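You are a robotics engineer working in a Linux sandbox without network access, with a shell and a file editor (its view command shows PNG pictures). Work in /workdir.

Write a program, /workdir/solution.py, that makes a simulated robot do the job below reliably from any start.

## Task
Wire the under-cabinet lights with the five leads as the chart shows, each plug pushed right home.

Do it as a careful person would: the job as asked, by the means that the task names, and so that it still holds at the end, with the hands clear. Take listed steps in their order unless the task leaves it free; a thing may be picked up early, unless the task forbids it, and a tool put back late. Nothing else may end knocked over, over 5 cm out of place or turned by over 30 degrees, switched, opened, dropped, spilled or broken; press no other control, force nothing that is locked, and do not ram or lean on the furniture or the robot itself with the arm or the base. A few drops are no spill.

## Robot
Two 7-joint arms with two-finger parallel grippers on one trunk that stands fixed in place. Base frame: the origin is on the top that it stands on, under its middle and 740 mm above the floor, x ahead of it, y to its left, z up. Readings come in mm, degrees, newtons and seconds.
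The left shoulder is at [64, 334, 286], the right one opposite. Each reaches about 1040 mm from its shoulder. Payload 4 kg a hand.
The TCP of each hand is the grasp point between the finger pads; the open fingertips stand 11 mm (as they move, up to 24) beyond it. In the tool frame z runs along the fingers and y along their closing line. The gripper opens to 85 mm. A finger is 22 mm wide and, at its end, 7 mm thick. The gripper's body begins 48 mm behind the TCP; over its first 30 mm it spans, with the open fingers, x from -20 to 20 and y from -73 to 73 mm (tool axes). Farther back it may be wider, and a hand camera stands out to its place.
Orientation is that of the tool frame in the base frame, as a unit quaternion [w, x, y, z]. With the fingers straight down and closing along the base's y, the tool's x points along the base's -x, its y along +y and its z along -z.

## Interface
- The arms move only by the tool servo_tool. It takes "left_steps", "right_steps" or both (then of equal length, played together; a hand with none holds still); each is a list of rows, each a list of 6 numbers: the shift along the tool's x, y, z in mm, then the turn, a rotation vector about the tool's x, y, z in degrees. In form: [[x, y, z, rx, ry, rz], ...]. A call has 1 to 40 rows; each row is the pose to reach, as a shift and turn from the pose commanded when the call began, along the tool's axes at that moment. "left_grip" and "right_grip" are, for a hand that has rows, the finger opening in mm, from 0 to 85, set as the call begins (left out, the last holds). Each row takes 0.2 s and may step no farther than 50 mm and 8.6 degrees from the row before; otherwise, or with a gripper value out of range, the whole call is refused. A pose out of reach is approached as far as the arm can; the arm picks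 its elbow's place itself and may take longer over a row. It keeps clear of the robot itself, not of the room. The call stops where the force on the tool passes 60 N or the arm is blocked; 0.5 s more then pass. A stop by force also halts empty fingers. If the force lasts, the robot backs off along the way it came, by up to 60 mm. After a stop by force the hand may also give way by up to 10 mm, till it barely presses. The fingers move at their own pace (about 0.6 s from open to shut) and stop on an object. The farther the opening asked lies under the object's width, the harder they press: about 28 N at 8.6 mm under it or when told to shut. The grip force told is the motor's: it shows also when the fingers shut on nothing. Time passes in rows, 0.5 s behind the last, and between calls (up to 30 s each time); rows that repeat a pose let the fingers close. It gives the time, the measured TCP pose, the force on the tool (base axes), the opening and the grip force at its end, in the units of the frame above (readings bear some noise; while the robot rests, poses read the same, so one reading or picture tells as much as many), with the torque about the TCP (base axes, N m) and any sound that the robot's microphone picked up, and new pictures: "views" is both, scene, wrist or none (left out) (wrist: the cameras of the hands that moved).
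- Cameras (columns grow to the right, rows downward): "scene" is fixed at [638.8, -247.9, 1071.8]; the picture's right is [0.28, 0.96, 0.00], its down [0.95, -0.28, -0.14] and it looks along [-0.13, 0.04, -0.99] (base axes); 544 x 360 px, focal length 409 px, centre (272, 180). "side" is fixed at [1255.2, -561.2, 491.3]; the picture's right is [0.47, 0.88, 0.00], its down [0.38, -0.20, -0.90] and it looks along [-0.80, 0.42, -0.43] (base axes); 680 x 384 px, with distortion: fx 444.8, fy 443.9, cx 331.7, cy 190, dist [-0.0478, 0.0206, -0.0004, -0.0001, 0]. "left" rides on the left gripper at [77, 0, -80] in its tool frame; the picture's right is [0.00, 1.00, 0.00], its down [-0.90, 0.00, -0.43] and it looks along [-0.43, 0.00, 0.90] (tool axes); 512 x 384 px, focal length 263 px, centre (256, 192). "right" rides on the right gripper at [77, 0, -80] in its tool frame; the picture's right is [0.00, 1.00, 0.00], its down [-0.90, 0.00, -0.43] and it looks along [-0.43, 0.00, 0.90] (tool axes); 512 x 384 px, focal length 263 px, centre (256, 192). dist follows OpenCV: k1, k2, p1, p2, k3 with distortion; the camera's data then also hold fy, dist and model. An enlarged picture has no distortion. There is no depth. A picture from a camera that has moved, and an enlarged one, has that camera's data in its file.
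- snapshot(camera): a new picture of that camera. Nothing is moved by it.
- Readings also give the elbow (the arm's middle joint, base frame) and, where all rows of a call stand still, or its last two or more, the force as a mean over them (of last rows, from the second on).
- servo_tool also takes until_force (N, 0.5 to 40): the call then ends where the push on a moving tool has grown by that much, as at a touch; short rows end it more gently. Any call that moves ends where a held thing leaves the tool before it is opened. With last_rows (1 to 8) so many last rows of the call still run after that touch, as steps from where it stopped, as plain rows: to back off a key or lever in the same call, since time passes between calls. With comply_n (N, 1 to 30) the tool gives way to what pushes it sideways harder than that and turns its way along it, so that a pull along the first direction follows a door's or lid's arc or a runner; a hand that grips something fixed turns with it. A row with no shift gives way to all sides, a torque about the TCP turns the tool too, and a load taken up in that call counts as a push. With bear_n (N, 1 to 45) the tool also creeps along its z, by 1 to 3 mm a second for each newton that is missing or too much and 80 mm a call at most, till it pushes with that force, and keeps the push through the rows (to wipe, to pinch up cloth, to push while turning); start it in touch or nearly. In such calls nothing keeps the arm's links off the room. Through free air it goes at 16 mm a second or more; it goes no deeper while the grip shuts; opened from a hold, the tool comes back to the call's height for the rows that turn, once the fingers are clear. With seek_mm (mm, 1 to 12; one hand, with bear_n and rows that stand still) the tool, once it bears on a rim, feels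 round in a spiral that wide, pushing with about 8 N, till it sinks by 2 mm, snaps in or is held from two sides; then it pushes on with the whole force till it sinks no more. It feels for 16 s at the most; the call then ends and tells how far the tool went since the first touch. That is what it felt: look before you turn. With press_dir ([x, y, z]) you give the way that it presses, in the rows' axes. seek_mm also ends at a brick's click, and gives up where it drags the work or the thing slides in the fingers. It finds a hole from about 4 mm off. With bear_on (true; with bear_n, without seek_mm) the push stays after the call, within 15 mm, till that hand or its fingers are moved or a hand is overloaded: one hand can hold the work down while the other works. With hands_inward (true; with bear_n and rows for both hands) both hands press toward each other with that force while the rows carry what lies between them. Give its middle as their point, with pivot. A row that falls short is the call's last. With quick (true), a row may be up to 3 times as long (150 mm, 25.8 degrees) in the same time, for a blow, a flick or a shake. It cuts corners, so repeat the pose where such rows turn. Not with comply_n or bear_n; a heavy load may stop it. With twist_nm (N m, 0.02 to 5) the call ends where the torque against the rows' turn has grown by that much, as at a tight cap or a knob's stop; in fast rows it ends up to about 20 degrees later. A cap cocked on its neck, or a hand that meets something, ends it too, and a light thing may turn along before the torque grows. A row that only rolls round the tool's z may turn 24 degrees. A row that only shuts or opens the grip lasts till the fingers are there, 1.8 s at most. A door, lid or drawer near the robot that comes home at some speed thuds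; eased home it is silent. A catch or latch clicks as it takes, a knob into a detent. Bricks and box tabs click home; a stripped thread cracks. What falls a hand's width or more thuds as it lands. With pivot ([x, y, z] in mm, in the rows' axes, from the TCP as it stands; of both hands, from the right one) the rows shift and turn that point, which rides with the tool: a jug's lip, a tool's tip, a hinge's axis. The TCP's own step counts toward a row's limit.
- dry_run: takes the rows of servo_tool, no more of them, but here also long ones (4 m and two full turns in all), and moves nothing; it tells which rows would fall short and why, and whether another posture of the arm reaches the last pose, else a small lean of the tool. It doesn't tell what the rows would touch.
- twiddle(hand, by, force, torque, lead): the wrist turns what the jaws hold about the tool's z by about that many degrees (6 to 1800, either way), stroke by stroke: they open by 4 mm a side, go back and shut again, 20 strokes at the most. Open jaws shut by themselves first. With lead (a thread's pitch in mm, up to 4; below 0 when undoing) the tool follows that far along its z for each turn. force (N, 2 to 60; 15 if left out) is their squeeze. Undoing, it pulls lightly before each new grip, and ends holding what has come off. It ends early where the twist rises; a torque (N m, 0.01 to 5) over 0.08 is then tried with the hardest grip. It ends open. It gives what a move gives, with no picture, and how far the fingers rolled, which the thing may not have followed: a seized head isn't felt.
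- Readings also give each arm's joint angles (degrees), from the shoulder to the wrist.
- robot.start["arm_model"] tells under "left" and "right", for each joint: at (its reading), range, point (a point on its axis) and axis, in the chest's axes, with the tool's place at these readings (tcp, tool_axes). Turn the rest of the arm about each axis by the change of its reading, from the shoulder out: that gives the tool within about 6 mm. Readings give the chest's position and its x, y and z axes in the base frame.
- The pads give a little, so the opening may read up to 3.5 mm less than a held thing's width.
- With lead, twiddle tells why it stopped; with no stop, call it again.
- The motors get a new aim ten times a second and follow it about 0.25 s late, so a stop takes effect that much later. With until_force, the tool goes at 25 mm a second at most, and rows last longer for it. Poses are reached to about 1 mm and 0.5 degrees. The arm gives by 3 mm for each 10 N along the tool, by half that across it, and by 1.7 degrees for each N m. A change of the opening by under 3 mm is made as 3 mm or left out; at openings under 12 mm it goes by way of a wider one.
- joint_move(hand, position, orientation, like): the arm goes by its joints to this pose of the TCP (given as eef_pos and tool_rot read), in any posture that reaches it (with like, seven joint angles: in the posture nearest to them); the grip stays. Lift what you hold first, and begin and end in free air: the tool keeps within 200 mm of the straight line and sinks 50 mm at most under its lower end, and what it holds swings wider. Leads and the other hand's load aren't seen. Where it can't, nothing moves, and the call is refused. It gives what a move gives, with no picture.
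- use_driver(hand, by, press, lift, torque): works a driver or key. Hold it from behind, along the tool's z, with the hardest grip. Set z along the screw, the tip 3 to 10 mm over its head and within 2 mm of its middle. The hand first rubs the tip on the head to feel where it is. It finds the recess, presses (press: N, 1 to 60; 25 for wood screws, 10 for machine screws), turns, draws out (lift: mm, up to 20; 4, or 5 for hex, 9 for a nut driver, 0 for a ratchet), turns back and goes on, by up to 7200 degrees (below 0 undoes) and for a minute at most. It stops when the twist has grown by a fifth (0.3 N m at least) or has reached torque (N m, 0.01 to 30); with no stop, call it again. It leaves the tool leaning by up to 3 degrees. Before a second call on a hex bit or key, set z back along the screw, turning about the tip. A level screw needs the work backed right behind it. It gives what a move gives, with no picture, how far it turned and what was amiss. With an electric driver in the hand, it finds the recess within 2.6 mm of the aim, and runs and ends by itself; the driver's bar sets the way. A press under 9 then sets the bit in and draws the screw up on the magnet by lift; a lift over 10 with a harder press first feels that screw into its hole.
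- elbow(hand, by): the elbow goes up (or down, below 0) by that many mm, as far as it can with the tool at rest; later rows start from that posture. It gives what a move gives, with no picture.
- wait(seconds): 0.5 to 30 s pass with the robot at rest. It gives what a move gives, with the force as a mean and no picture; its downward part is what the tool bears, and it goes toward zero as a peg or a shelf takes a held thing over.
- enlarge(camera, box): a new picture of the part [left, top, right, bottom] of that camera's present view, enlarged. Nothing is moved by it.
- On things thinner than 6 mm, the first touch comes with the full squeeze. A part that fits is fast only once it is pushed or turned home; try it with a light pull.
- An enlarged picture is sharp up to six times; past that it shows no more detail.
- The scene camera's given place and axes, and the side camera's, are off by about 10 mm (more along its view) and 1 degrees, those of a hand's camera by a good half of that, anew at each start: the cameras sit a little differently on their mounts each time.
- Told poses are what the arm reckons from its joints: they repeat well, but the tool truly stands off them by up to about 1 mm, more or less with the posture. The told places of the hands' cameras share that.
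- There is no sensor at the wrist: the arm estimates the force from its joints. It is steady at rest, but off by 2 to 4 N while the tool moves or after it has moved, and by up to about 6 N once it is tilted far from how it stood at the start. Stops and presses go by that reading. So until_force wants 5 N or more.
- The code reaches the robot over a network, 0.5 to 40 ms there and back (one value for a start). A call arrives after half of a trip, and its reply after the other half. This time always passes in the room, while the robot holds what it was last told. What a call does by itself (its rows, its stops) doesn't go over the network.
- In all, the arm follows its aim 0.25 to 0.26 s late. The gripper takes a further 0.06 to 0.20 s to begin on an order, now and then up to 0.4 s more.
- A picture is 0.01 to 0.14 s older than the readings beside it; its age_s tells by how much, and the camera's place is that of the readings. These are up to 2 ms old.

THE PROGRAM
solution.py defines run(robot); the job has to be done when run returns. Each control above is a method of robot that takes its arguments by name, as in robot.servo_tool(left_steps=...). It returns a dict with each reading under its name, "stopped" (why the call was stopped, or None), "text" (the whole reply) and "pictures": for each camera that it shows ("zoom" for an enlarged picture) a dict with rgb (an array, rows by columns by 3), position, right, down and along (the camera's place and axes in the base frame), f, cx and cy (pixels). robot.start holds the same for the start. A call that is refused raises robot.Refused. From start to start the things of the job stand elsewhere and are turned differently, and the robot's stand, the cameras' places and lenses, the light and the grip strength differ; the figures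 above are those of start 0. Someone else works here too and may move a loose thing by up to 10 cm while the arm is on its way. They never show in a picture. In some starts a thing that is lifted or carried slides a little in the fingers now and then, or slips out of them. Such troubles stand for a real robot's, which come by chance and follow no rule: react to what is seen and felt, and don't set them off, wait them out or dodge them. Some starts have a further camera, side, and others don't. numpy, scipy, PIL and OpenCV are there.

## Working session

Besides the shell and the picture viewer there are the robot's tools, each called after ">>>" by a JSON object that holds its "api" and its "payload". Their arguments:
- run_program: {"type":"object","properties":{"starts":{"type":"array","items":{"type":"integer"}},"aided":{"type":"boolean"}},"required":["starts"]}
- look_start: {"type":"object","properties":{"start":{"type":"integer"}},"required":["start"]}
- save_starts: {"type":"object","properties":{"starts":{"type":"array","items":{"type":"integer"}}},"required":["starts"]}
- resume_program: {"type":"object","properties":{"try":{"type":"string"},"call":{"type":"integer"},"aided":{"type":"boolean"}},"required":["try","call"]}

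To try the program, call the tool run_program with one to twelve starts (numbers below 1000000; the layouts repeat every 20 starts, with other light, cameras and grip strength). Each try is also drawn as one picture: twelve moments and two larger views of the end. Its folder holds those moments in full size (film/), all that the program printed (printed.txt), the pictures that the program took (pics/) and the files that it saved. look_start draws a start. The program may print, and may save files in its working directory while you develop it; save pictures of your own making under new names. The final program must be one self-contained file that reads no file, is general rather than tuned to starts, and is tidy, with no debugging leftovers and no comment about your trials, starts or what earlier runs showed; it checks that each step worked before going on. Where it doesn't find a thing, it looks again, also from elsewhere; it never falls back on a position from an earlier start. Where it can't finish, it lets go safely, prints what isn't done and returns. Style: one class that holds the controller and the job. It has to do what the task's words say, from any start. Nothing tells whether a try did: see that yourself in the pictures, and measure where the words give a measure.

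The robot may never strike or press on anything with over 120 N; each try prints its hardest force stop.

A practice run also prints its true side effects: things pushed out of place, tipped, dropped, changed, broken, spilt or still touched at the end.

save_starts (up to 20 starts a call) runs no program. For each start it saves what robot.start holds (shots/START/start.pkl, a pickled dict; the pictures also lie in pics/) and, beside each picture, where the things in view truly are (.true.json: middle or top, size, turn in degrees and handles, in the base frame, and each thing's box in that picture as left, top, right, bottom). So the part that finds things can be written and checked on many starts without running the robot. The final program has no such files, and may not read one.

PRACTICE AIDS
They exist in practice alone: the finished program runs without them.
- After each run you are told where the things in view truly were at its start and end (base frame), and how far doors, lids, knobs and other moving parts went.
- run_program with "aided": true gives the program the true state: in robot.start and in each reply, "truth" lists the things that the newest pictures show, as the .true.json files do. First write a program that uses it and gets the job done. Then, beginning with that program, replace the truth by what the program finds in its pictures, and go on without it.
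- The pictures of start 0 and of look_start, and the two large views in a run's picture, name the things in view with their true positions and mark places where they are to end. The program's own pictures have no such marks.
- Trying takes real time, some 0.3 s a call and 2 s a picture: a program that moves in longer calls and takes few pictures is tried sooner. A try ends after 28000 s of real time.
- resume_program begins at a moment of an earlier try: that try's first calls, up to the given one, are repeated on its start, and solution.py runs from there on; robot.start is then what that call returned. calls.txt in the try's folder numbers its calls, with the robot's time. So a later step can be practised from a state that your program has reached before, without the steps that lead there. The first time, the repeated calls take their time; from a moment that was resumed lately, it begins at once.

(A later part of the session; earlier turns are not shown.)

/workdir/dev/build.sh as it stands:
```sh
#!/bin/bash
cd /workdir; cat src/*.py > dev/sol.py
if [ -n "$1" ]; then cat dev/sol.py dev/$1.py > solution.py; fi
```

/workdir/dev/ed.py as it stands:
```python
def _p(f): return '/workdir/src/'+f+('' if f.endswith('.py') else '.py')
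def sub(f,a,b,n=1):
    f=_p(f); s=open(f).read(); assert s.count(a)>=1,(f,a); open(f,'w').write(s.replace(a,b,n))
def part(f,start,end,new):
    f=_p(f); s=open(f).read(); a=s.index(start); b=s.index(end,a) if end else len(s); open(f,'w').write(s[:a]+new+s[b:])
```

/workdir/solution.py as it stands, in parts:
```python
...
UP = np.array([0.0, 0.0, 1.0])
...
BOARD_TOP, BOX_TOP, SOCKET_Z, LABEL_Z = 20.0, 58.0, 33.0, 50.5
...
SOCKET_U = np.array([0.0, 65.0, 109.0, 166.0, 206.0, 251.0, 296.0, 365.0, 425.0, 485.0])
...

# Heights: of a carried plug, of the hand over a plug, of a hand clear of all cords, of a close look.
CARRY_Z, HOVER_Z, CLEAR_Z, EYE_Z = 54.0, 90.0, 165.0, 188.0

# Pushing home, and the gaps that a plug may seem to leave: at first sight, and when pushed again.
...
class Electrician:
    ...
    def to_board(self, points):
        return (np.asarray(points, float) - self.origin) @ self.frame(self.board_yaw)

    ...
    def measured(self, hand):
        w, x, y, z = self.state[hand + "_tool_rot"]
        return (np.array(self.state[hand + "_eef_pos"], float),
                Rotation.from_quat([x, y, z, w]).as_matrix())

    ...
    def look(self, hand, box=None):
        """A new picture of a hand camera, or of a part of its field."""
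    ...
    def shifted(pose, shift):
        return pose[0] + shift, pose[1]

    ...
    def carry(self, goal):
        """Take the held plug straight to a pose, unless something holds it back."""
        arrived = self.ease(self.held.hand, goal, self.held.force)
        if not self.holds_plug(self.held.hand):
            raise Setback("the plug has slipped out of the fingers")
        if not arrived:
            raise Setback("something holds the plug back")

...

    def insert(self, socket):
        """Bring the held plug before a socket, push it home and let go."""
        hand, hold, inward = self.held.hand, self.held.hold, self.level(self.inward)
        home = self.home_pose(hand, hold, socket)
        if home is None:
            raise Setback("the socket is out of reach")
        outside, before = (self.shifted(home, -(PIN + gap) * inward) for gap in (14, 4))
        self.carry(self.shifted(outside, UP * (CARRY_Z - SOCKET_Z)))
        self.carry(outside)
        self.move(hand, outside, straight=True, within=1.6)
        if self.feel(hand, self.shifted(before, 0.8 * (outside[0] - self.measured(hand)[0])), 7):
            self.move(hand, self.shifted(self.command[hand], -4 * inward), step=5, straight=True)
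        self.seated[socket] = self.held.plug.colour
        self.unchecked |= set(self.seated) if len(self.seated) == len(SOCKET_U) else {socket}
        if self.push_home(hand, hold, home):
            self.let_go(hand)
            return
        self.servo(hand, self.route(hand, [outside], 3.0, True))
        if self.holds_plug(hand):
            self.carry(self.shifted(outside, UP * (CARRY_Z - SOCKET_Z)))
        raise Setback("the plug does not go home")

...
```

>>> {"api": "run_program", "payload": {"starts": [220008,331148,874568,150012,660013,480006,290016,710017,560010,820003,370009,940020]}}

```text
start 220008: the program ran to its end; ended at 673 s after 453 calls; force stops 0; side effects: none; picture: runs/029_start220008/film.png
truly, at the start (base frame, mm): red lead middle [280.0, -357.0, 3.0]; red plug middle [249.0, -271.0, 7.0], turned 3.0 degrees; red plug middle [301.0, -268.0, 7.0], turned 3.0 degrees; black lead middle [431.0, -287.0, 3.0]; black plug middle [378.0, -212.0, 7.0], turned 19.0 degrees; black plug middle [427.0, -196.0, 7.0], turned 19.0 degrees; white lead middle [579.0, -267.0, 3.0]; white plug middle [579.0, -163.0, 7.0], turned -14.0 degrees; white plug middle [629.0, -176.0, 7.0], turned -14.0 degrees; white lead middle [715.0, -274.0, 3.0]; white plug middle [719.0, -170.0, 7.0], turned -17.0 degrees; white plug middle [769.0, -186.0, 7.0], turned -17.0 degrees; white lead middle [903.0, -241.0, 3.0]; white plug middle [861.0, -146.0, 7.0], turned 10.0 degrees; white plug middle [912.0, -138.0, 7.0], turned 10.0 degrees; wiring chart middle [511.0, 313.0, 133.0], turned 4.0 degrees
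truly, at the end (base frame, mm): red lead middle [332.0, -208.0, 18.0]; red plug middle [300.0, -122.0, 33.0], turned 0.0 degrees; red plug middle [365.0, -122.0, 33.0], turned 0.0 degrees; black lead middle [438.0, -208.0, 18.0]; black plug middle [409.0, -122.0, 33.0], turned 0.0 degrees; black plug middle [466.0, -122.0, 33.0], turned 0.0 degrees; white lead middle [633.0, -219.0, 14.0]; white plug middle [596.0, -122.0, 33.0], turned 0.0 degrees; white plug middle [665.0, -122.0, 33.0], turned 0.0 degrees; white lead middle [597.0, -133.0, 72.0]; white plug middle [506.0, -123.0, 34.0], turned 0.0 degrees; white plug middle [725.0, -123.0, 33.0], turned -1.0 degrees; white lead middle [668.0, -201.0, 19.0]; white plug middle [551.0, -122.0, 33.0], turned 0.0 degrees; white plug middle [785.0, -122.0, 33.0], turned 0.0 degrees; wiring chart middle [511.0, 313.0, 133.0], turned 4.0 degrees
All five leads are in, and each plug is home.

start 331148: the program ran to its end; ended at 679 s after 458 calls; force stops 0; side effects: none; picture: runs/029_start331148/film.png
truly, at the start (base frame, mm): red lead middle [280.0, -357.0, 3.0]; red plug middle [249.0, -271.0, 7.0], turned 3.0 degrees; red plug middle [301.0, -268.0, 7.0], turned 3.0 degrees; black lead middle [431.0, -287.0, 3.0]; black plug middle [378.0, -212.0, 7.0], turned 19.0 degrees; black plug middle [427.0, -196.0, 7.0], turned 19.0 degrees; white lead middle [579.0, -267.0, 3.0]; white plug middle [579.0, -163.0, 7.0], turned -14.0 degrees; white plug middle [629.0, -176.0, 7.0], turned -14.0 degrees; white lead middle [715.0, -274.0, 3.0]; white plug middle [719.0, -170.0, 7.0], turned -17.0 degrees; white plug middle [769.0, -186.0, 7.0], turned -17.0 degrees; white lead middle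 [903.0, -241.0, 3.0]; white plug middle [861.0, -146.0, 7.0], turned 10.0 degrees; white plug middle [912.0, -138.0, 7.0], turned 10.0 degrees; wiring chart middle [511.0, 313.0, 133.0], turned 4.0 degrees
truly, at the end (base frame, mm): red lead middle [333.0, -208.0, 18.0]; red plug middle [300.0, -122.0, 33.0], turned 0.0 degrees; red plug middle [365.0, -122.0, 33.0], turned 0.0 degrees; black lead middle [438.0, -208.0, 18.0]; black plug middle [409.0, -122.0, 33.0], turned 0.0 degrees; black plug middle [466.0, -122.0, 33.0], turned 0.0 degrees; white lead middle [632.0, -219.0, 14.0]; white plug middle [596.0, -122.0, 33.0], turned 0.0 degrees; white plug middle [665.0, -122.0, 33.0], turned 0.0 degrees; white lead middle [616.0, -205.0, 19.0]; white plug middle [506.0, -122.0, 33.0], turned 0.0 degrees; white plug middle [725.0, -122.0, 33.0], turned 0.0 degrees; white lead middle [668.0, -202.0, 20.0]; white plug middle [551.0, -122.0, 33.0], turned 0.0 degrees; white plug middle [785.0, -122.0, 33.0], turned 0.0 degrees; wiring chart middle [511.0, 313.0, 133.0], turned 4.0 degrees
All five leads are in, and each plug is home.

start 874568: the program ran to its end; ended at 719 s after 499 calls; force stops 0; side effects: none; picture: runs/029_start874568/film.png
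truly, at the start (base frame, mm): red lead middle [280.0, -357.0, 3.0]; red plug middle [249.0, -271.0, 7.0], turned 3.0 degrees; red plug middle [301.0, -268.0, 7.0], turned 3.0 degrees; black lead middle [431.0, -287.0, 3.0]; black plug middle [378.0, -212.0, 7.0], turned 19.0 degrees; black plug middle [427.0, -196.0, 7.0], turned 19.0 degrees; white lead middle [579.0, -267.0, 3.0]; white plug middle [579.0, -163.0, 7.0], turned -14.0 degrees; white plug middle [629.0, -176.0, 7.0], turned -14.0 degrees; white lead middle [715.0, -274.0, 3.0]; white plug middle [719.0, -170.0, 7.0], turned -17.0 degrees; white plug middle [769.0, -186.0, 7.0], turned -17.0 degrees; white lead middle [903.0, -241.0, 3.0]; white plug middle [861.0, -146.0, 7.0], turned 10.0 degrees; white plug middle [912.0, -138.0, 7.0], turned 10.0 degrees; wiring chart middle [511.0, 313.0, 133.0], turned 4.0 degrees
truly, at the end (base frame, mm): red lead middle [333.0, -208.0, 18.0]; red plug middle [300.0, -122.0, 33.0], turned 0.0 degrees; red plug middle [365.0, -122.0, 33.0], turned 0.0 degrees; black lead middle [438.0, -208.0, 18.0]; black plug middle [409.0, -122.0, 33.0], turned 0.0 degrees; black plug middle [466.0, -122.0, 33.0], turned 0.0 degrees; white lead middle [632.0, -219.0, 14.0]; white plug middle [596.0, -122.0, 33.0], turned 0.0 degrees; white plug middle [665.0, -122.0, 33.0], turned 0.0 degrees; white lead middle [596.0, -129.0, 61.0]; white plug middle [506.0, -123.0, 33.0], turned -1.0 degrees; white plug middle [724.0, -123.0, 33.0], turned -2.0 degrees; white lead middle [668.0, -202.0, 20.0]; white plug middle [551.0, -122.0, 33.0], turned 0.0 degrees; white plug middle [785.0, -122.0, 33.0], turned 0.0 degrees; wiring chart middle [511.0, 313.0, 133.0], turned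 4.0 degrees
Setback: something lies too close to the white plug.
All five leads are in, and each plug is home.

start 150012: the program ran to its end; ended at 622 s after 423 calls; force stops 0; side effects: none; picture: runs/029_start150012/film.png
truly, at the start (base frame, mm): red lead middle [264.0, -368.0, 3.0]; red plug middle [243.0, -279.0, 7.0], turned -3.0 degrees; red plug middle [295.0, -282.0, 7.0], turned -3.0 degrees; black lead middle [459.0, -291.0, 3.0]; black plug middle [407.0, -216.0, 7.0], turned 18.0 degrees; black plug middle [456.0, -200.0, 7.0], turned 18.0 degrees; white lead middle [574.0, -296.0, 3.0]; white plug middle [503.0, -220.0, 7.0], turned 29.0 degrees; white plug middle [548.0, -195.0, 7.0], turned 29.0 degrees; white lead middle [669.0, -273.0, 3.0]; white plug middle [681.0, -169.0, 7.0], turned -21.0 degrees; white plug middle [729.0, -188.0, 7.0], turned -21.0 degrees; white lead middle [947.0, -260.0, 3.0]; white plug middle [871.0, -189.0, 7.0], turned 32.0 degrees; white plug middle [916.0, -161.0, 7.0], turned 32.0 degrees; wiring chart middle [421.0, 307.0, 133.0], turned 8.0 degrees
truly, at the end (base frame, mm): red lead middle [333.0, -208.0, 18.0]; red plug middle [300.0, -122.0, 33.0], turned 0.0 degrees; red plug middle [365.0, -122.0, 33.0], turned 0.0 degrees; black lead middle [438.0, -208.0, 18.0]; black plug middle [409.0, -122.0, 33.0], turned 0.0 degrees; black plug middle [466.0, -122.0, 33.0], turned 0.0 degrees; white lead middle [616.0, -206.0, 21.0]; white plug middle [506.0, -122.0, 33.0], turned 1.0 degrees; white plug middle [725.0, -122.0, 33.0], turned 0.0 degrees; white lead middle [632.0, -221.0, 16.0]; white plug middle [596.0, -122.0, 33.0], turned 0.0 degrees; white plug middle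 [665.0, -122.0, 33.0], turned 0.0 degrees; white lead middle [667.0, -202.0, 23.0]; white plug middle [551.0, -122.0, 33.0], turned 0.0 degrees; white plug middle [785.0, -122.0, 33.0], turned 0.0 degrees; wiring chart middle [421.0, 307.0, 133.0], turned 8.0 degrees
All five leads are in, and each plug is home.

start 660013: the program ran to its end; ended at 716 s after 495 calls; force stops 0; side effects: none; picture: runs/029_start660013/film.png
truly, at the start (base frame, mm): red lead middle [243.0, -299.0, 3.0]; red plug middle [242.0, -207.0, 7.0], turned -15.0 degrees; red plug middle [292.0, -221.0, 7.0], turned -15.0 degrees; black lead middle [393.0, -339.0, 4.0]; black plug middle [399.0, -248.0, 7.0], turned -21.0 degrees; black plug middle [448.0, -266.0, 7.0], turned -20.0 degrees; white lead middle [405.0, -257.0, 3.0]; white plug middle [431.0, -156.0, 7.0], turned -29.0 degrees; white plug middle [476.0, -182.0, 7.0], turned -29.0 degrees; white lead middle [708.0, -259.0, 3.0]; white plug middle [632.0, -188.0, 7.0], turned 32.0 degrees; white plug middle [676.0, -160.0, 7.0], turned 32.0 degrees; white lead middle [846.0, -301.0, 3.0]; white plug middle [857.0, -198.0, 7.0], turned -21.0 degrees; white plug middle [905.0, -216.0, 7.0], turned -21.0 degrees; wiring chart middle [563.0, 295.0, 133.0], turned 1.0 degrees
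truly, at the end (base frame, mm): red lead middle [333.0, -208.0, 18.0]; red plug middle [300.0, -122.0, 33.0], turned 0.0 degrees; red plug middle [365.0, -122.0, 33.0], turned 0.0 degrees; black lead middle [432.0, -208.0, 18.0]; black plug middle [409.0, -122.0, 33.0], turned 0.0 degrees; black plug middle [466.0, -122.0, 33.0], turned 0.0 degrees; white lead middle [609.0, -206.0, 21.0]; white plug middle [506.0, -122.0, 33.0], turned 0.0 degrees; white plug middle [725.0, -122.0, 33.0], turned -1.0 degrees; white lead middle [630.0, -221.0, 16.0]; white plug middle [596.0, -122.0, 33.0], turned 0.0 degrees; white plug middle [665.0, -122.0, 33.0], turned 0.0 degrees; white lead middle [668.0, -202.0, 22.0]; white plug middle [551.0, -122.0, 33.0], turned 1.0 degrees; white plug middle [785.0, -122.0, 33.0], turned 0.0 degrees; wiring chart middle [563.0, 295.0, 133.0], turned 1.0 degrees
Setback: something lies too close to the black plug.
Setback: something lies too close to the black plug.
Setback: something lies too close to the black plug.
Setback: something lies too close to the black plug.
All five leads are in, and each plug is home.

start 480006: the program ran to its end; ended at 646 s after 431 calls; force stops 0; side effects: none; picture: runs/029_start480006/film.png
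truly, at the start (base frame, mm): red lead middle [745.0, -302.0, 3.0]; red plug middle [680.0, -366.0, 7.0], turned 118.0 degrees; red plug middle [656.0, -320.0, 7.0], turned 118.0 degrees; black lead middle [655.0, -184.0, 3.0]; black plug middle [598.0, -256.0, 7.0], turned 125.0 degrees; black plug middle [568.0, -213.0, 7.0], turned 125.0 degrees; white lead middle [524.0, -38.0, 3.0]; white plug middle [472.0, -129.0, 7.0], turned 136.0 degrees; white plug middle [435.0, -92.0, 7.0], turned 136.0 degrees; white lead middle [427.0, 63.0, 3.0]; white plug middle [361.0, -17.0, 7.0], turned 125.0 degrees; white plug middle [331.0, 26.0, 7.0], turned 125.0 degrees; white lead middle [269.0, 179.0, 3.0]; white plug middle [245.0, 78.0, 7.0], turned 152.0 degrees; white plug middle [199.0, 102.0, 7.0], turned 152.0 degrees
truly, at the end (base frame, mm): red lead middle [619.0, -254.0, 18.0]; red plug middle [581.0, -338.0, 33.0], turned 135.0 degrees; red plug middle [536.0, -292.0, 33.0], turned 135.0 degrees; black lead middle [545.0, -179.0, 17.0]; black plug middle [504.0, -261.0, 33.0], turned 135.0 degrees; black plug middle [464.0, -220.0, 33.0], turned 135.0 degrees; white lead middle [418.0, -56.0, 20.0]; white plug middle [436.0, -192.0, 33.0], turned 135.0 degrees; white plug middle [281.0, -37.0, 33.0], turned 135.0 degrees; white lead middle [418.0, -36.0, 13.0]; white plug middle [372.0, -128.0, 33.0], turned 135.0 degrees; white plug middle [324.0, -80.0, 32.0], turned 135.0 degrees; white lead middle [378.0, -22.0, 22.0]; white plug middle [404.0, -160.0, 33.0], turned 135.0 degrees; white plug middle [238.0, 5.0, 33.0], turned 135.0 degrees; wiring chart middle [233.0, -572.0, 133.0], turned 140.0 degrees
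All five leads are in, and each plug is home.

start 290016: the program ran to its end; ended at 600 s after 412 calls; force stops 0; side effects: none; picture: runs/029_start290016/film.png
truly, at the start (base frame, mm): red lead middle [250.0, -261.0, 3.0]; red plug middle [230.0, -172.0, 7.0], turned -4.0 degrees; red plug middle [282.0, -176.0, 7.0], turned -4.0 degrees; black lead middle [440.0, -328.0, 3.0]; black plug middle [430.0, -236.0, 7.0], turned -11.0 degrees; black plug middle [481.0, -246.0, 7.0], turned -11.0 degrees; white lead middle [627.0, -290.0, 3.0]; white plug middle [574.0, -201.0, 7.0], turned 16.0 degrees; white plug middle [624.0, -187.0, 7.0], turned 14.0 degrees; white lead middle [733.0, -333.0, 3.0]; white plug middle [694.0, -237.0, 7.0], turned 11.0 degrees; white plug middle [735.0, -230.0, 7.0], turned 6.0 degrees; white lead middle [820.0, -349.0, 3.0]; white plug middle [771.0, -258.0, 7.0], turned 13.0 degrees; white plug middle [822.0, -246.0, 7.0], turned 13.0 degrees; wiring chart middle [464.0, 340.0, 133.0], turned -2.0 degrees
truly, at the end (base frame, mm): red lead middle [333.0, -208.0, 18.0]; red plug middle [300.0, -122.0, 33.0], turned 0.0 degrees; red plug middle [365.0, -122.0, 33.0], turned 0.0 degrees; black lead middle [438.0, -208.0, 18.0]; black plug middle [409.0, -122.0, 33.0], turned 0.0 degrees; black plug middle [466.0, -122.0, 33.0], turned 0.0 degrees; white lead middle [627.0, -210.0, 29.0]; white plug middle [596.0, -122.0, 33.0], turned 0.0 degrees; white plug middle [665.0, -122.0, 33.0], turned 0.0 degrees; white lead middle [588.0, -131.0, 57.0]; white plug middle [506.0, -123.0, 34.0], turned 0.0 degrees; white plug middle [724.0, -123.0, 33.0], turned -3.0 degrees; white lead middle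 [668.0, -200.0, 17.0]; white plug middle [551.0, -122.0, 33.0], turned 0.0 degrees; white plug middle [785.0, -122.0, 33.0], turned 0.0 degrees; wiring chart middle [464.0, 340.0, 133.0], turned -2.0 degrees
All five leads are in, and each plug is home.

start 710017: the program ran to its end; ended at 657 s after 456 calls; force stops 0; side effects: none; picture: runs/029_start710017/film.png
truly, at the start (base frame, mm): red lead middle [301.0, -358.0, 3.0]; red plug middle [254.0, -279.0, 7.0], turned 14.0 degrees; red plug middle [305.0, -267.0, 7.0], turned 14.0 degrees; black lead middle [423.0, -289.0, 3.0]; black plug middle [391.0, -203.0, 7.0], turned 4.0 degrees; black plug middle [443.0, -200.0, 7.0], turned 4.0 degrees; white lead middle [541.0, -266.0, 3.0]; white plug middle [560.0, -164.0, 7.0], turned -25.0 degrees; white plug middle [607.0, -186.0, 7.0], turned -25.0 degrees; white lead middle [611.0, -350.0, 3.0]; white plug middle [609.0, -246.0, 7.0], turned -13.0 degrees; white plug middle [659.0, -258.0, 7.0], turned -13.0 degrees; white lead middle [731.0, -261.0, 3.0]; white plug middle [693.0, -164.0, 7.0], turned 7.0 degrees; white plug middle [745.0, -158.0, 7.0], turned 7.0 degrees; wiring chart middle [465.0, 298.0, 133.0], turned 4.0 degrees
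truly, at the end (base frame, mm): red lead middle [333.0, -208.0, 18.0]; red plug middle [300.0, -122.0, 33.0], turned 0.0 degrees; red plug middle [365.0, -122.0, 33.0], turned 0.0 degrees; black lead middle [438.0, -208.0, 18.0]; black plug middle [409.0, -122.0, 33.0], turned 0.0 degrees; black plug middle [466.0, -122.0, 33.0], turned 0.0 degrees; white lead middle [659.0, -200.0, 23.0]; white plug middle [551.0, -122.0, 33.0], turned 0.0 degrees; white plug middle [785.0, -122.0, 33.0], turned -1.0 degrees; white lead middle [612.0, -213.0, 17.0]; white plug middle [596.0, -122.0, 33.0], turned 0.0 degrees; white plug middle [665.0, -122.0, 33.0], turned 0.0 degrees; white lead middle [621.0, -203.0, 21.0]; white plug middle [506.0, -122.0, 33.0], turned 0.0 degrees; white plug middle [725.0, -122.0, 33.0], turned 0.0 degrees; wiring chart middle [465.0, 298.0, 133.0], turned 4.0 degrees
Setback: something lies too close to the white plug.
All five leads are in, and each plug is home.

start 560010: the program ran to its end; ended at 652 s after 472 calls; force stops 0; side effects: none; picture: runs/029_start560010/film.png
truly, at the start (base frame, mm): red lead middle [234.0, -302.0, 3.0]; red plug middle [237.0, -211.0, 7.0], turned -19.0 degrees; red plug middle [287.0, -227.0, 7.0], turned -19.0 degrees; black lead middle [436.0, -245.0, 3.0]; black plug middle [429.0, -153.0, 7.0], turned -12.0 degrees; black plug middle [480.0, -164.0, 7.0], turned -12.0 degrees; white lead middle [536.0, -279.0, 3.0]; white plug middle [561.0, -179.0, 7.0], turned -29.0 degrees; white plug middle [607.0, -204.0, 7.0], turned -29.0 degrees; white lead middle [636.0, -343.0, 3.0]; white plug middle [661.0, -242.0, 7.0], turned -28.0 degrees; white plug middle [707.0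, -266.0, 7.0], turned -28.0 degrees; white lead middle [794.0, -379.0, 2.0]; white plug middle [769.0, -278.0, 7.0], turned 0.0 degrees; white plug middle [821.0, -279.0, 7.0], turned 0.0 degrees; wiring chart middle [420.0, 283.0, 133.0], turned 0.0 degrees
truly, at the end (base frame, mm): red lead middle [333.0, -208.0, 18.0]; red plug middle [300.0, -122.0, 33.0], turned 0.0 degrees; red plug middle [365.0, -122.0, 33.0], turned 0.0 degrees; black lead middle [438.0, -208.0, 18.0]; black plug middle [409.0, -122.0, 33.0], turned 0.0 degrees; black plug middle [466.0, -122.0, 33.0], turned 0.0 degrees; white lead middle [665.0, -201.0, 19.0]; white plug middle [551.0, -122.0, 33.0], turned 0.0 degrees; white plug middle [785.0, -122.0, 33.0], turned 0.0 degrees; white lead middle [620.0, -205.0, 17.0]; white plug middle [507.0, -122.0, 33.0], turned 2.0 degrees; white plug middle [725.0, -122.0, 33.0], turned 0.0 degrees; white lead middle [633.0, -220.0, 17.0]; white plug middle [596.0, -122.0, 33.0], turned 0.0 degrees; white plug middle [665.0, -122.0, 33.0], turned 0.0 degrees; wiring chart middle [420.0, 283.0, 133.0], turned 0.0 degrees
Setback: something lies too close to the white plug.
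Setback: something lies too close to the white plug.
Setback: something lies too close to the white plug.
All five leads are in, and each plug is home.

start 820003: the program ran to its end; ended at 611 s after 430 calls; force stops 0; side effects: none; picture: runs/029_start820003/film.png
truly, at the start (base frame, mm): red lead middle [753.0, 324.0, 3.0]; red plug middle [745.0, 233.0, 7.0], turned 158.0 degrees; red plug middle [697.0, 252.0, 7.0], turned 158.0 degrees; black lead middle [531.0, 314.0, 3.0]; black plug middle [569.0, 230.0, 7.0], turned -173.0 degrees; black plug middle [517.0, 223.0, 7.0], turned -172.0 degrees; white lead middle [507.0, 254.0, 4.0]; white plug middle [523.0, 150.0, 7.0], turned 173.0 degrees; white plug middle [471.0, 157.0, 7.0], turned 173.0 degrees; white lead middle [274.0, 263.0, 3.0]; white plug middle [327.0, 177.0, 7.0], turned -157.0 degrees; white plug middle [279.0, 157.0, 7.0], turned -157.0 degrees; white lead middle [214.0, 357.0, 3.0]; white plug middle [232.0, 255.0, 7.0], turned 175.0 degrees; white plug middle [180.0, 259.0, 7.0], turned 175.0 degrees; wiring chart middle [602.0, -296.0, 133.0], turned -178.0 degrees
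truly, at the end (base frame, mm): red lead middle [668.0, 208.0, 17.0]; red plug middle [700.0, 122.0, 33.0], turned 180.0 degrees; red plug middle [635.0, 122.0, 33.0], turned 180.0 degrees; black lead middle [562.0, 208.0, 18.0]; black plug middle [591.0, 122.0, 33.0], turned -180.0 degrees; black plug middle [534.0, 122.0, 33.0], turned -180.0 degrees; white lead middle [384.0, 206.0, 21.0]; white plug middle [494.0, 122.0, 33.0], turned -180.0 degrees; white plug middle [275.0, 122.0, 33.0], turned 180.0 degrees; white lead middle [380.0, 220.0, 16.0]; white plug middle [404.0, 122.0, 33.0], turned -180.0 degrees; white plug middle [335.0, 122.0, 33.0], turned 180.0 degrees; white lead middle [333.0, 202.0, 23.0]; white plug middle [449.0, 122.0, 33.0], turned -180.0 degrees; white plug middle [215.0, 122.0, 33.0], turned 180.0 degrees; wiring chart middle [602.0, -296.0, 133.0], turned -178.0 degrees
Setback: something lies too close to the black plug.
All five leads are in, and each plug is home.

start 370009: the program ran to its end; ended at 590 s after 411 calls; force stops 0; side effects: none; picture: runs/029_start370009/film.png
truly, at the start (base frame, mm): red lead middle [197.0, -273.0, 3.0]; red plug middle [199.0, -181.0, 7.0], turned -18.0 degrees; red plug middle [249.0, -197.0, 7.0], turned -18.0 degrees; black lead middle [374.0, -288.0, 3.0]; black plug middle [323.0, -212.0, 7.0], turned 17.0 degrees; black plug middle [372.0, -196.0, 7.0], turned 17.0 degrees; white lead middle [521.0, -299.0, 3.0]; white plug middle [495.0, -198.0, 7.0], turned 0.0 degrees; white plug middle [547.0, -199.0, 7.0], turned 0.0 degrees; white lead middle [695.0, -260.0, 3.0]; white plug middle [663.0, -161.0, 7.0], turned 3.0 degrees; white plug middle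 [715.0, -158.0, 7.0], turned 3.0 degrees; white lead middle [794.0, -285.0, 3.0]; white plug middle [759.0, -186.0, 7.0], turned 5.0 degrees; white plug middle [811.0, -182.0, 7.0], turned 5.0 degrees; wiring chart middle [525.0, 311.0, 133.0], turned -3.0 degrees
truly, at the end (base frame, mm): red lead middle [282.0, -208.0, 18.0]; red plug middle [250.0, -122.0, 33.0], turned 0.0 degrees; red plug middle [315.0, -122.0, 33.0], turned 0.0 degrees; black lead middle [388.0, -208.0, 17.0]; black plug middle [359.0, -122.0, 33.0], turned 0.0 degrees; black plug middle [416.0, -122.0, 33.0], turned 0.0 degrees; white lead middle [579.0, -221.0, 16.0]; white plug middle [546.0, -122.0, 33.0], turned 0.0 degrees; white plug middle [615.0, -122.0, 33.0], turned 0.0 degrees; white lead middle [565.0, -206.0, 21.0]; white plug middle [456.0, -122.0, 33.0], turned 1.0 degrees; white plug middle [675.0, -122.0, 33.0], turned 0.0 degrees; white lead middle [617.0, -202.0, 23.0]; white plug middle [501.0, -122.0, 33.0], turned 0.0 degrees; white plug middle [735.0, -122.0, 33.0], turned 0.0 degrees; wiring chart middle [525.0, 311.0, 133.0], turned -3.0 degrees
All five leads are in, and each plug is home.

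start 940020: the program ran to its end; ended at 582 s after 407 calls; force stops 0; side effects: none; picture: runs/029_start940020/film.png
truly, at the start (base frame, mm): red lead middle [216.0, -248.0, 3.0]; red plug middle [199.0, -158.0, 7.0], turned -6.0 degrees; red plug middle [251.0, -163.0, 7.0], turned -6.0 degrees; black lead middle [395.0, -314.0, 3.0]; black plug middle [412.0, -224.0, 7.0], turned -27.0 degrees; black plug middle [458.0, -248.0, 7.0], turned -27.0 degrees; white lead middle [538.0, -254.0, 3.0]; white plug middle [562.0, -152.0, 7.0], turned -28.0 degrees; white plug middle [608.0, -177.0, 7.0], turned -28.0 degrees; white lead middle [627.0, -351.0, 3.0]; white plug middle [595.0, -252.0, 7.0], turned 3.0 degrees; white plug middle [647.0, -249.0, 7.0], turned 3.0 degrees; white lead middle [726.0, -380.0, 2.0]; white plug middle [760.0, -281.0, 7.0], turned -34.0 degrees; white plug middle [803.0, -310.0, 7.0], turned -34.0 degrees
truly, at the end (base frame, mm): red lead middle [333.0, -208.0, 18.0]; red plug middle [300.0, -122.0, 33.0], turned 0.0 degrees; red plug middle [365.0, -122.0, 33.0], turned 0.0 degrees; black lead middle [438.0, -208.0, 18.0]; black plug middle [409.0, -122.0, 33.0], turned 0.0 degrees; black plug middle [466.0, -122.0, 33.0], turned 0.0 degrees; white lead middle [634.0, -221.0, 16.0]; white plug middle [596.0, -122.0, 33.0], turned 0.0 degrees; white plug middle [665.0, -122.0, 33.0], turned 0.0 degrees; white lead middle [615.0, -206.0, 22.0]; white plug middle [506.0, -122.0, 33.0], turned 0.0 degrees; white plug middle [725.0, -122.0, 33.0], turned -1.0 degrees; white lead middle [667.0, -202.0, 24.0]; white plug middle [551.0, -122.0, 33.0], turned 0.0 degrees; white plug middle [785.0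, -122.0, 33.0], turned 0.0 degrees; wiring chart middle [555.0, 297.0, 133.0], turned -3.0 degrees
All five leads are in, and each plug is home.
```

```bash
cd /workdir && python3 dev/seq2.py 029_start290016 440 900 -370 -40 6 3 0.9 && cp v/a.png v/b.png && python3 dev/seq2.py 029_start220008 440 900 -370 -40 7 3 0.9 && python3 -c "
import cv2,numpy as np
a,b=cv2.imread('v/b.png'),cv2.imread('v/a.png'); cv2.imwrite('v/a.png',np.vstack([a,b]))"
```

```text
10
13
```

View /workdir/v/a.png

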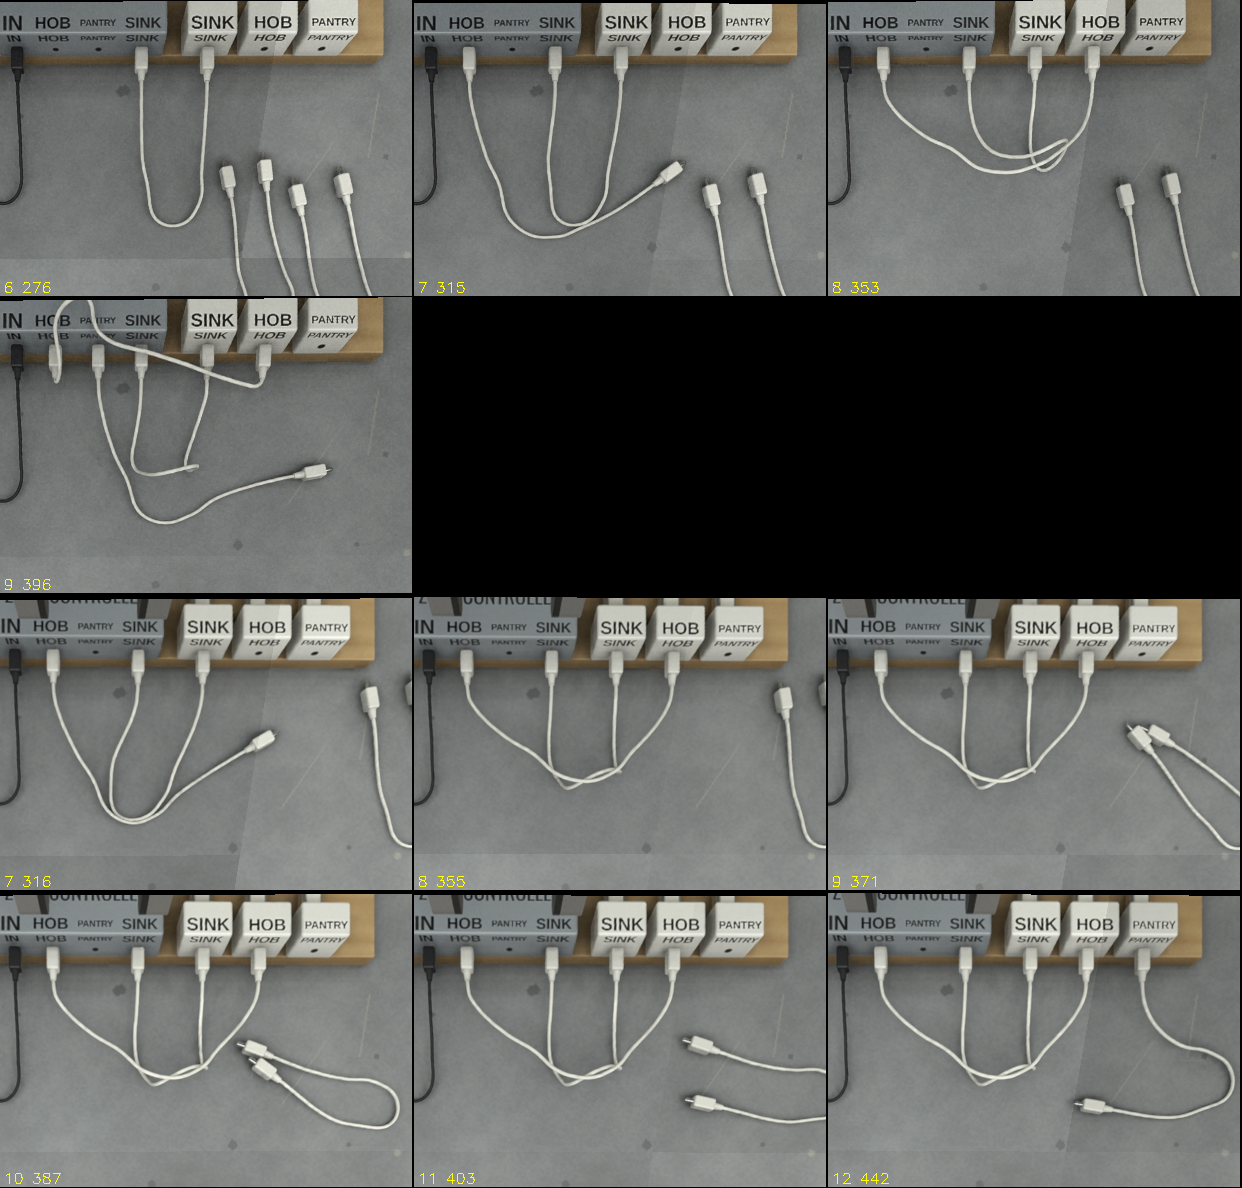

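```bash
cd /workdir && cp solution.py dev/final_v29.py && rm -rf src_v29 && cp -r src src_v29 && PYTHONPATH=dev python3 - <<'E'
from ed import *
sub('00_head','''# Heights: of a carried plug, of the hand over a plug, of a hand clear of all cords, of a close look.
CARRY_Z, HOVER_Z, CLEAR_Z, EYE_Z = 54.0, 90.0, 165.0, 188.0
''','''# Heights of a carried plug: over the bench, and over finished leads, whose cords may stand up.
CARRY_Z, CROSSING_Z = 54.0, 88.0

# Heights of the hand over a plug, of a hand clear of all cords, and of the camera for a close look.
HOVER_Z, CLEAR_Z, EYE_Z = 90.0, 165.0, 188.0
''')
sub('70_hands','''    def insert(self, socket):
''','''    def crosses_a_lead(self, hand, socket):
        """Whether the hand's way to a socket passes before a lead that is in at both ends."""
        way = self.to_board(self.measured(hand)[0])[0], SOCKET_U[socket]
        return any(SOCKET_U[first] < max(way) and min(way) < SOCKET_U[second]
                   for _, first, second in self.pairs if {first, second} <= set(self.seated))

    def insert(self, socket):
''')
sub('70_hands','''        self.carry(self.shifted(outside, UP * (CARRY_Z - SOCKET_Z)))
        self.carry(outside)
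''','''        height = CARRY_Z
        if self.crosses_a_lead(hand, socket):
            height = CROSSING_Z
            self.carry(self.shifted(self.command[hand], UP * (CROSSING_Z - CARRY_Z)))
        self.carry(self.shifted(outside, UP * (height - SOCKET_Z)))
        self.carry(outside)
''')
E
dev/build.sh x_final; awk 'length>110{print FILENAME": "FNR": "length}' solution.py; python3 -c "import solution; print('ok')"
```

```text
ok
```

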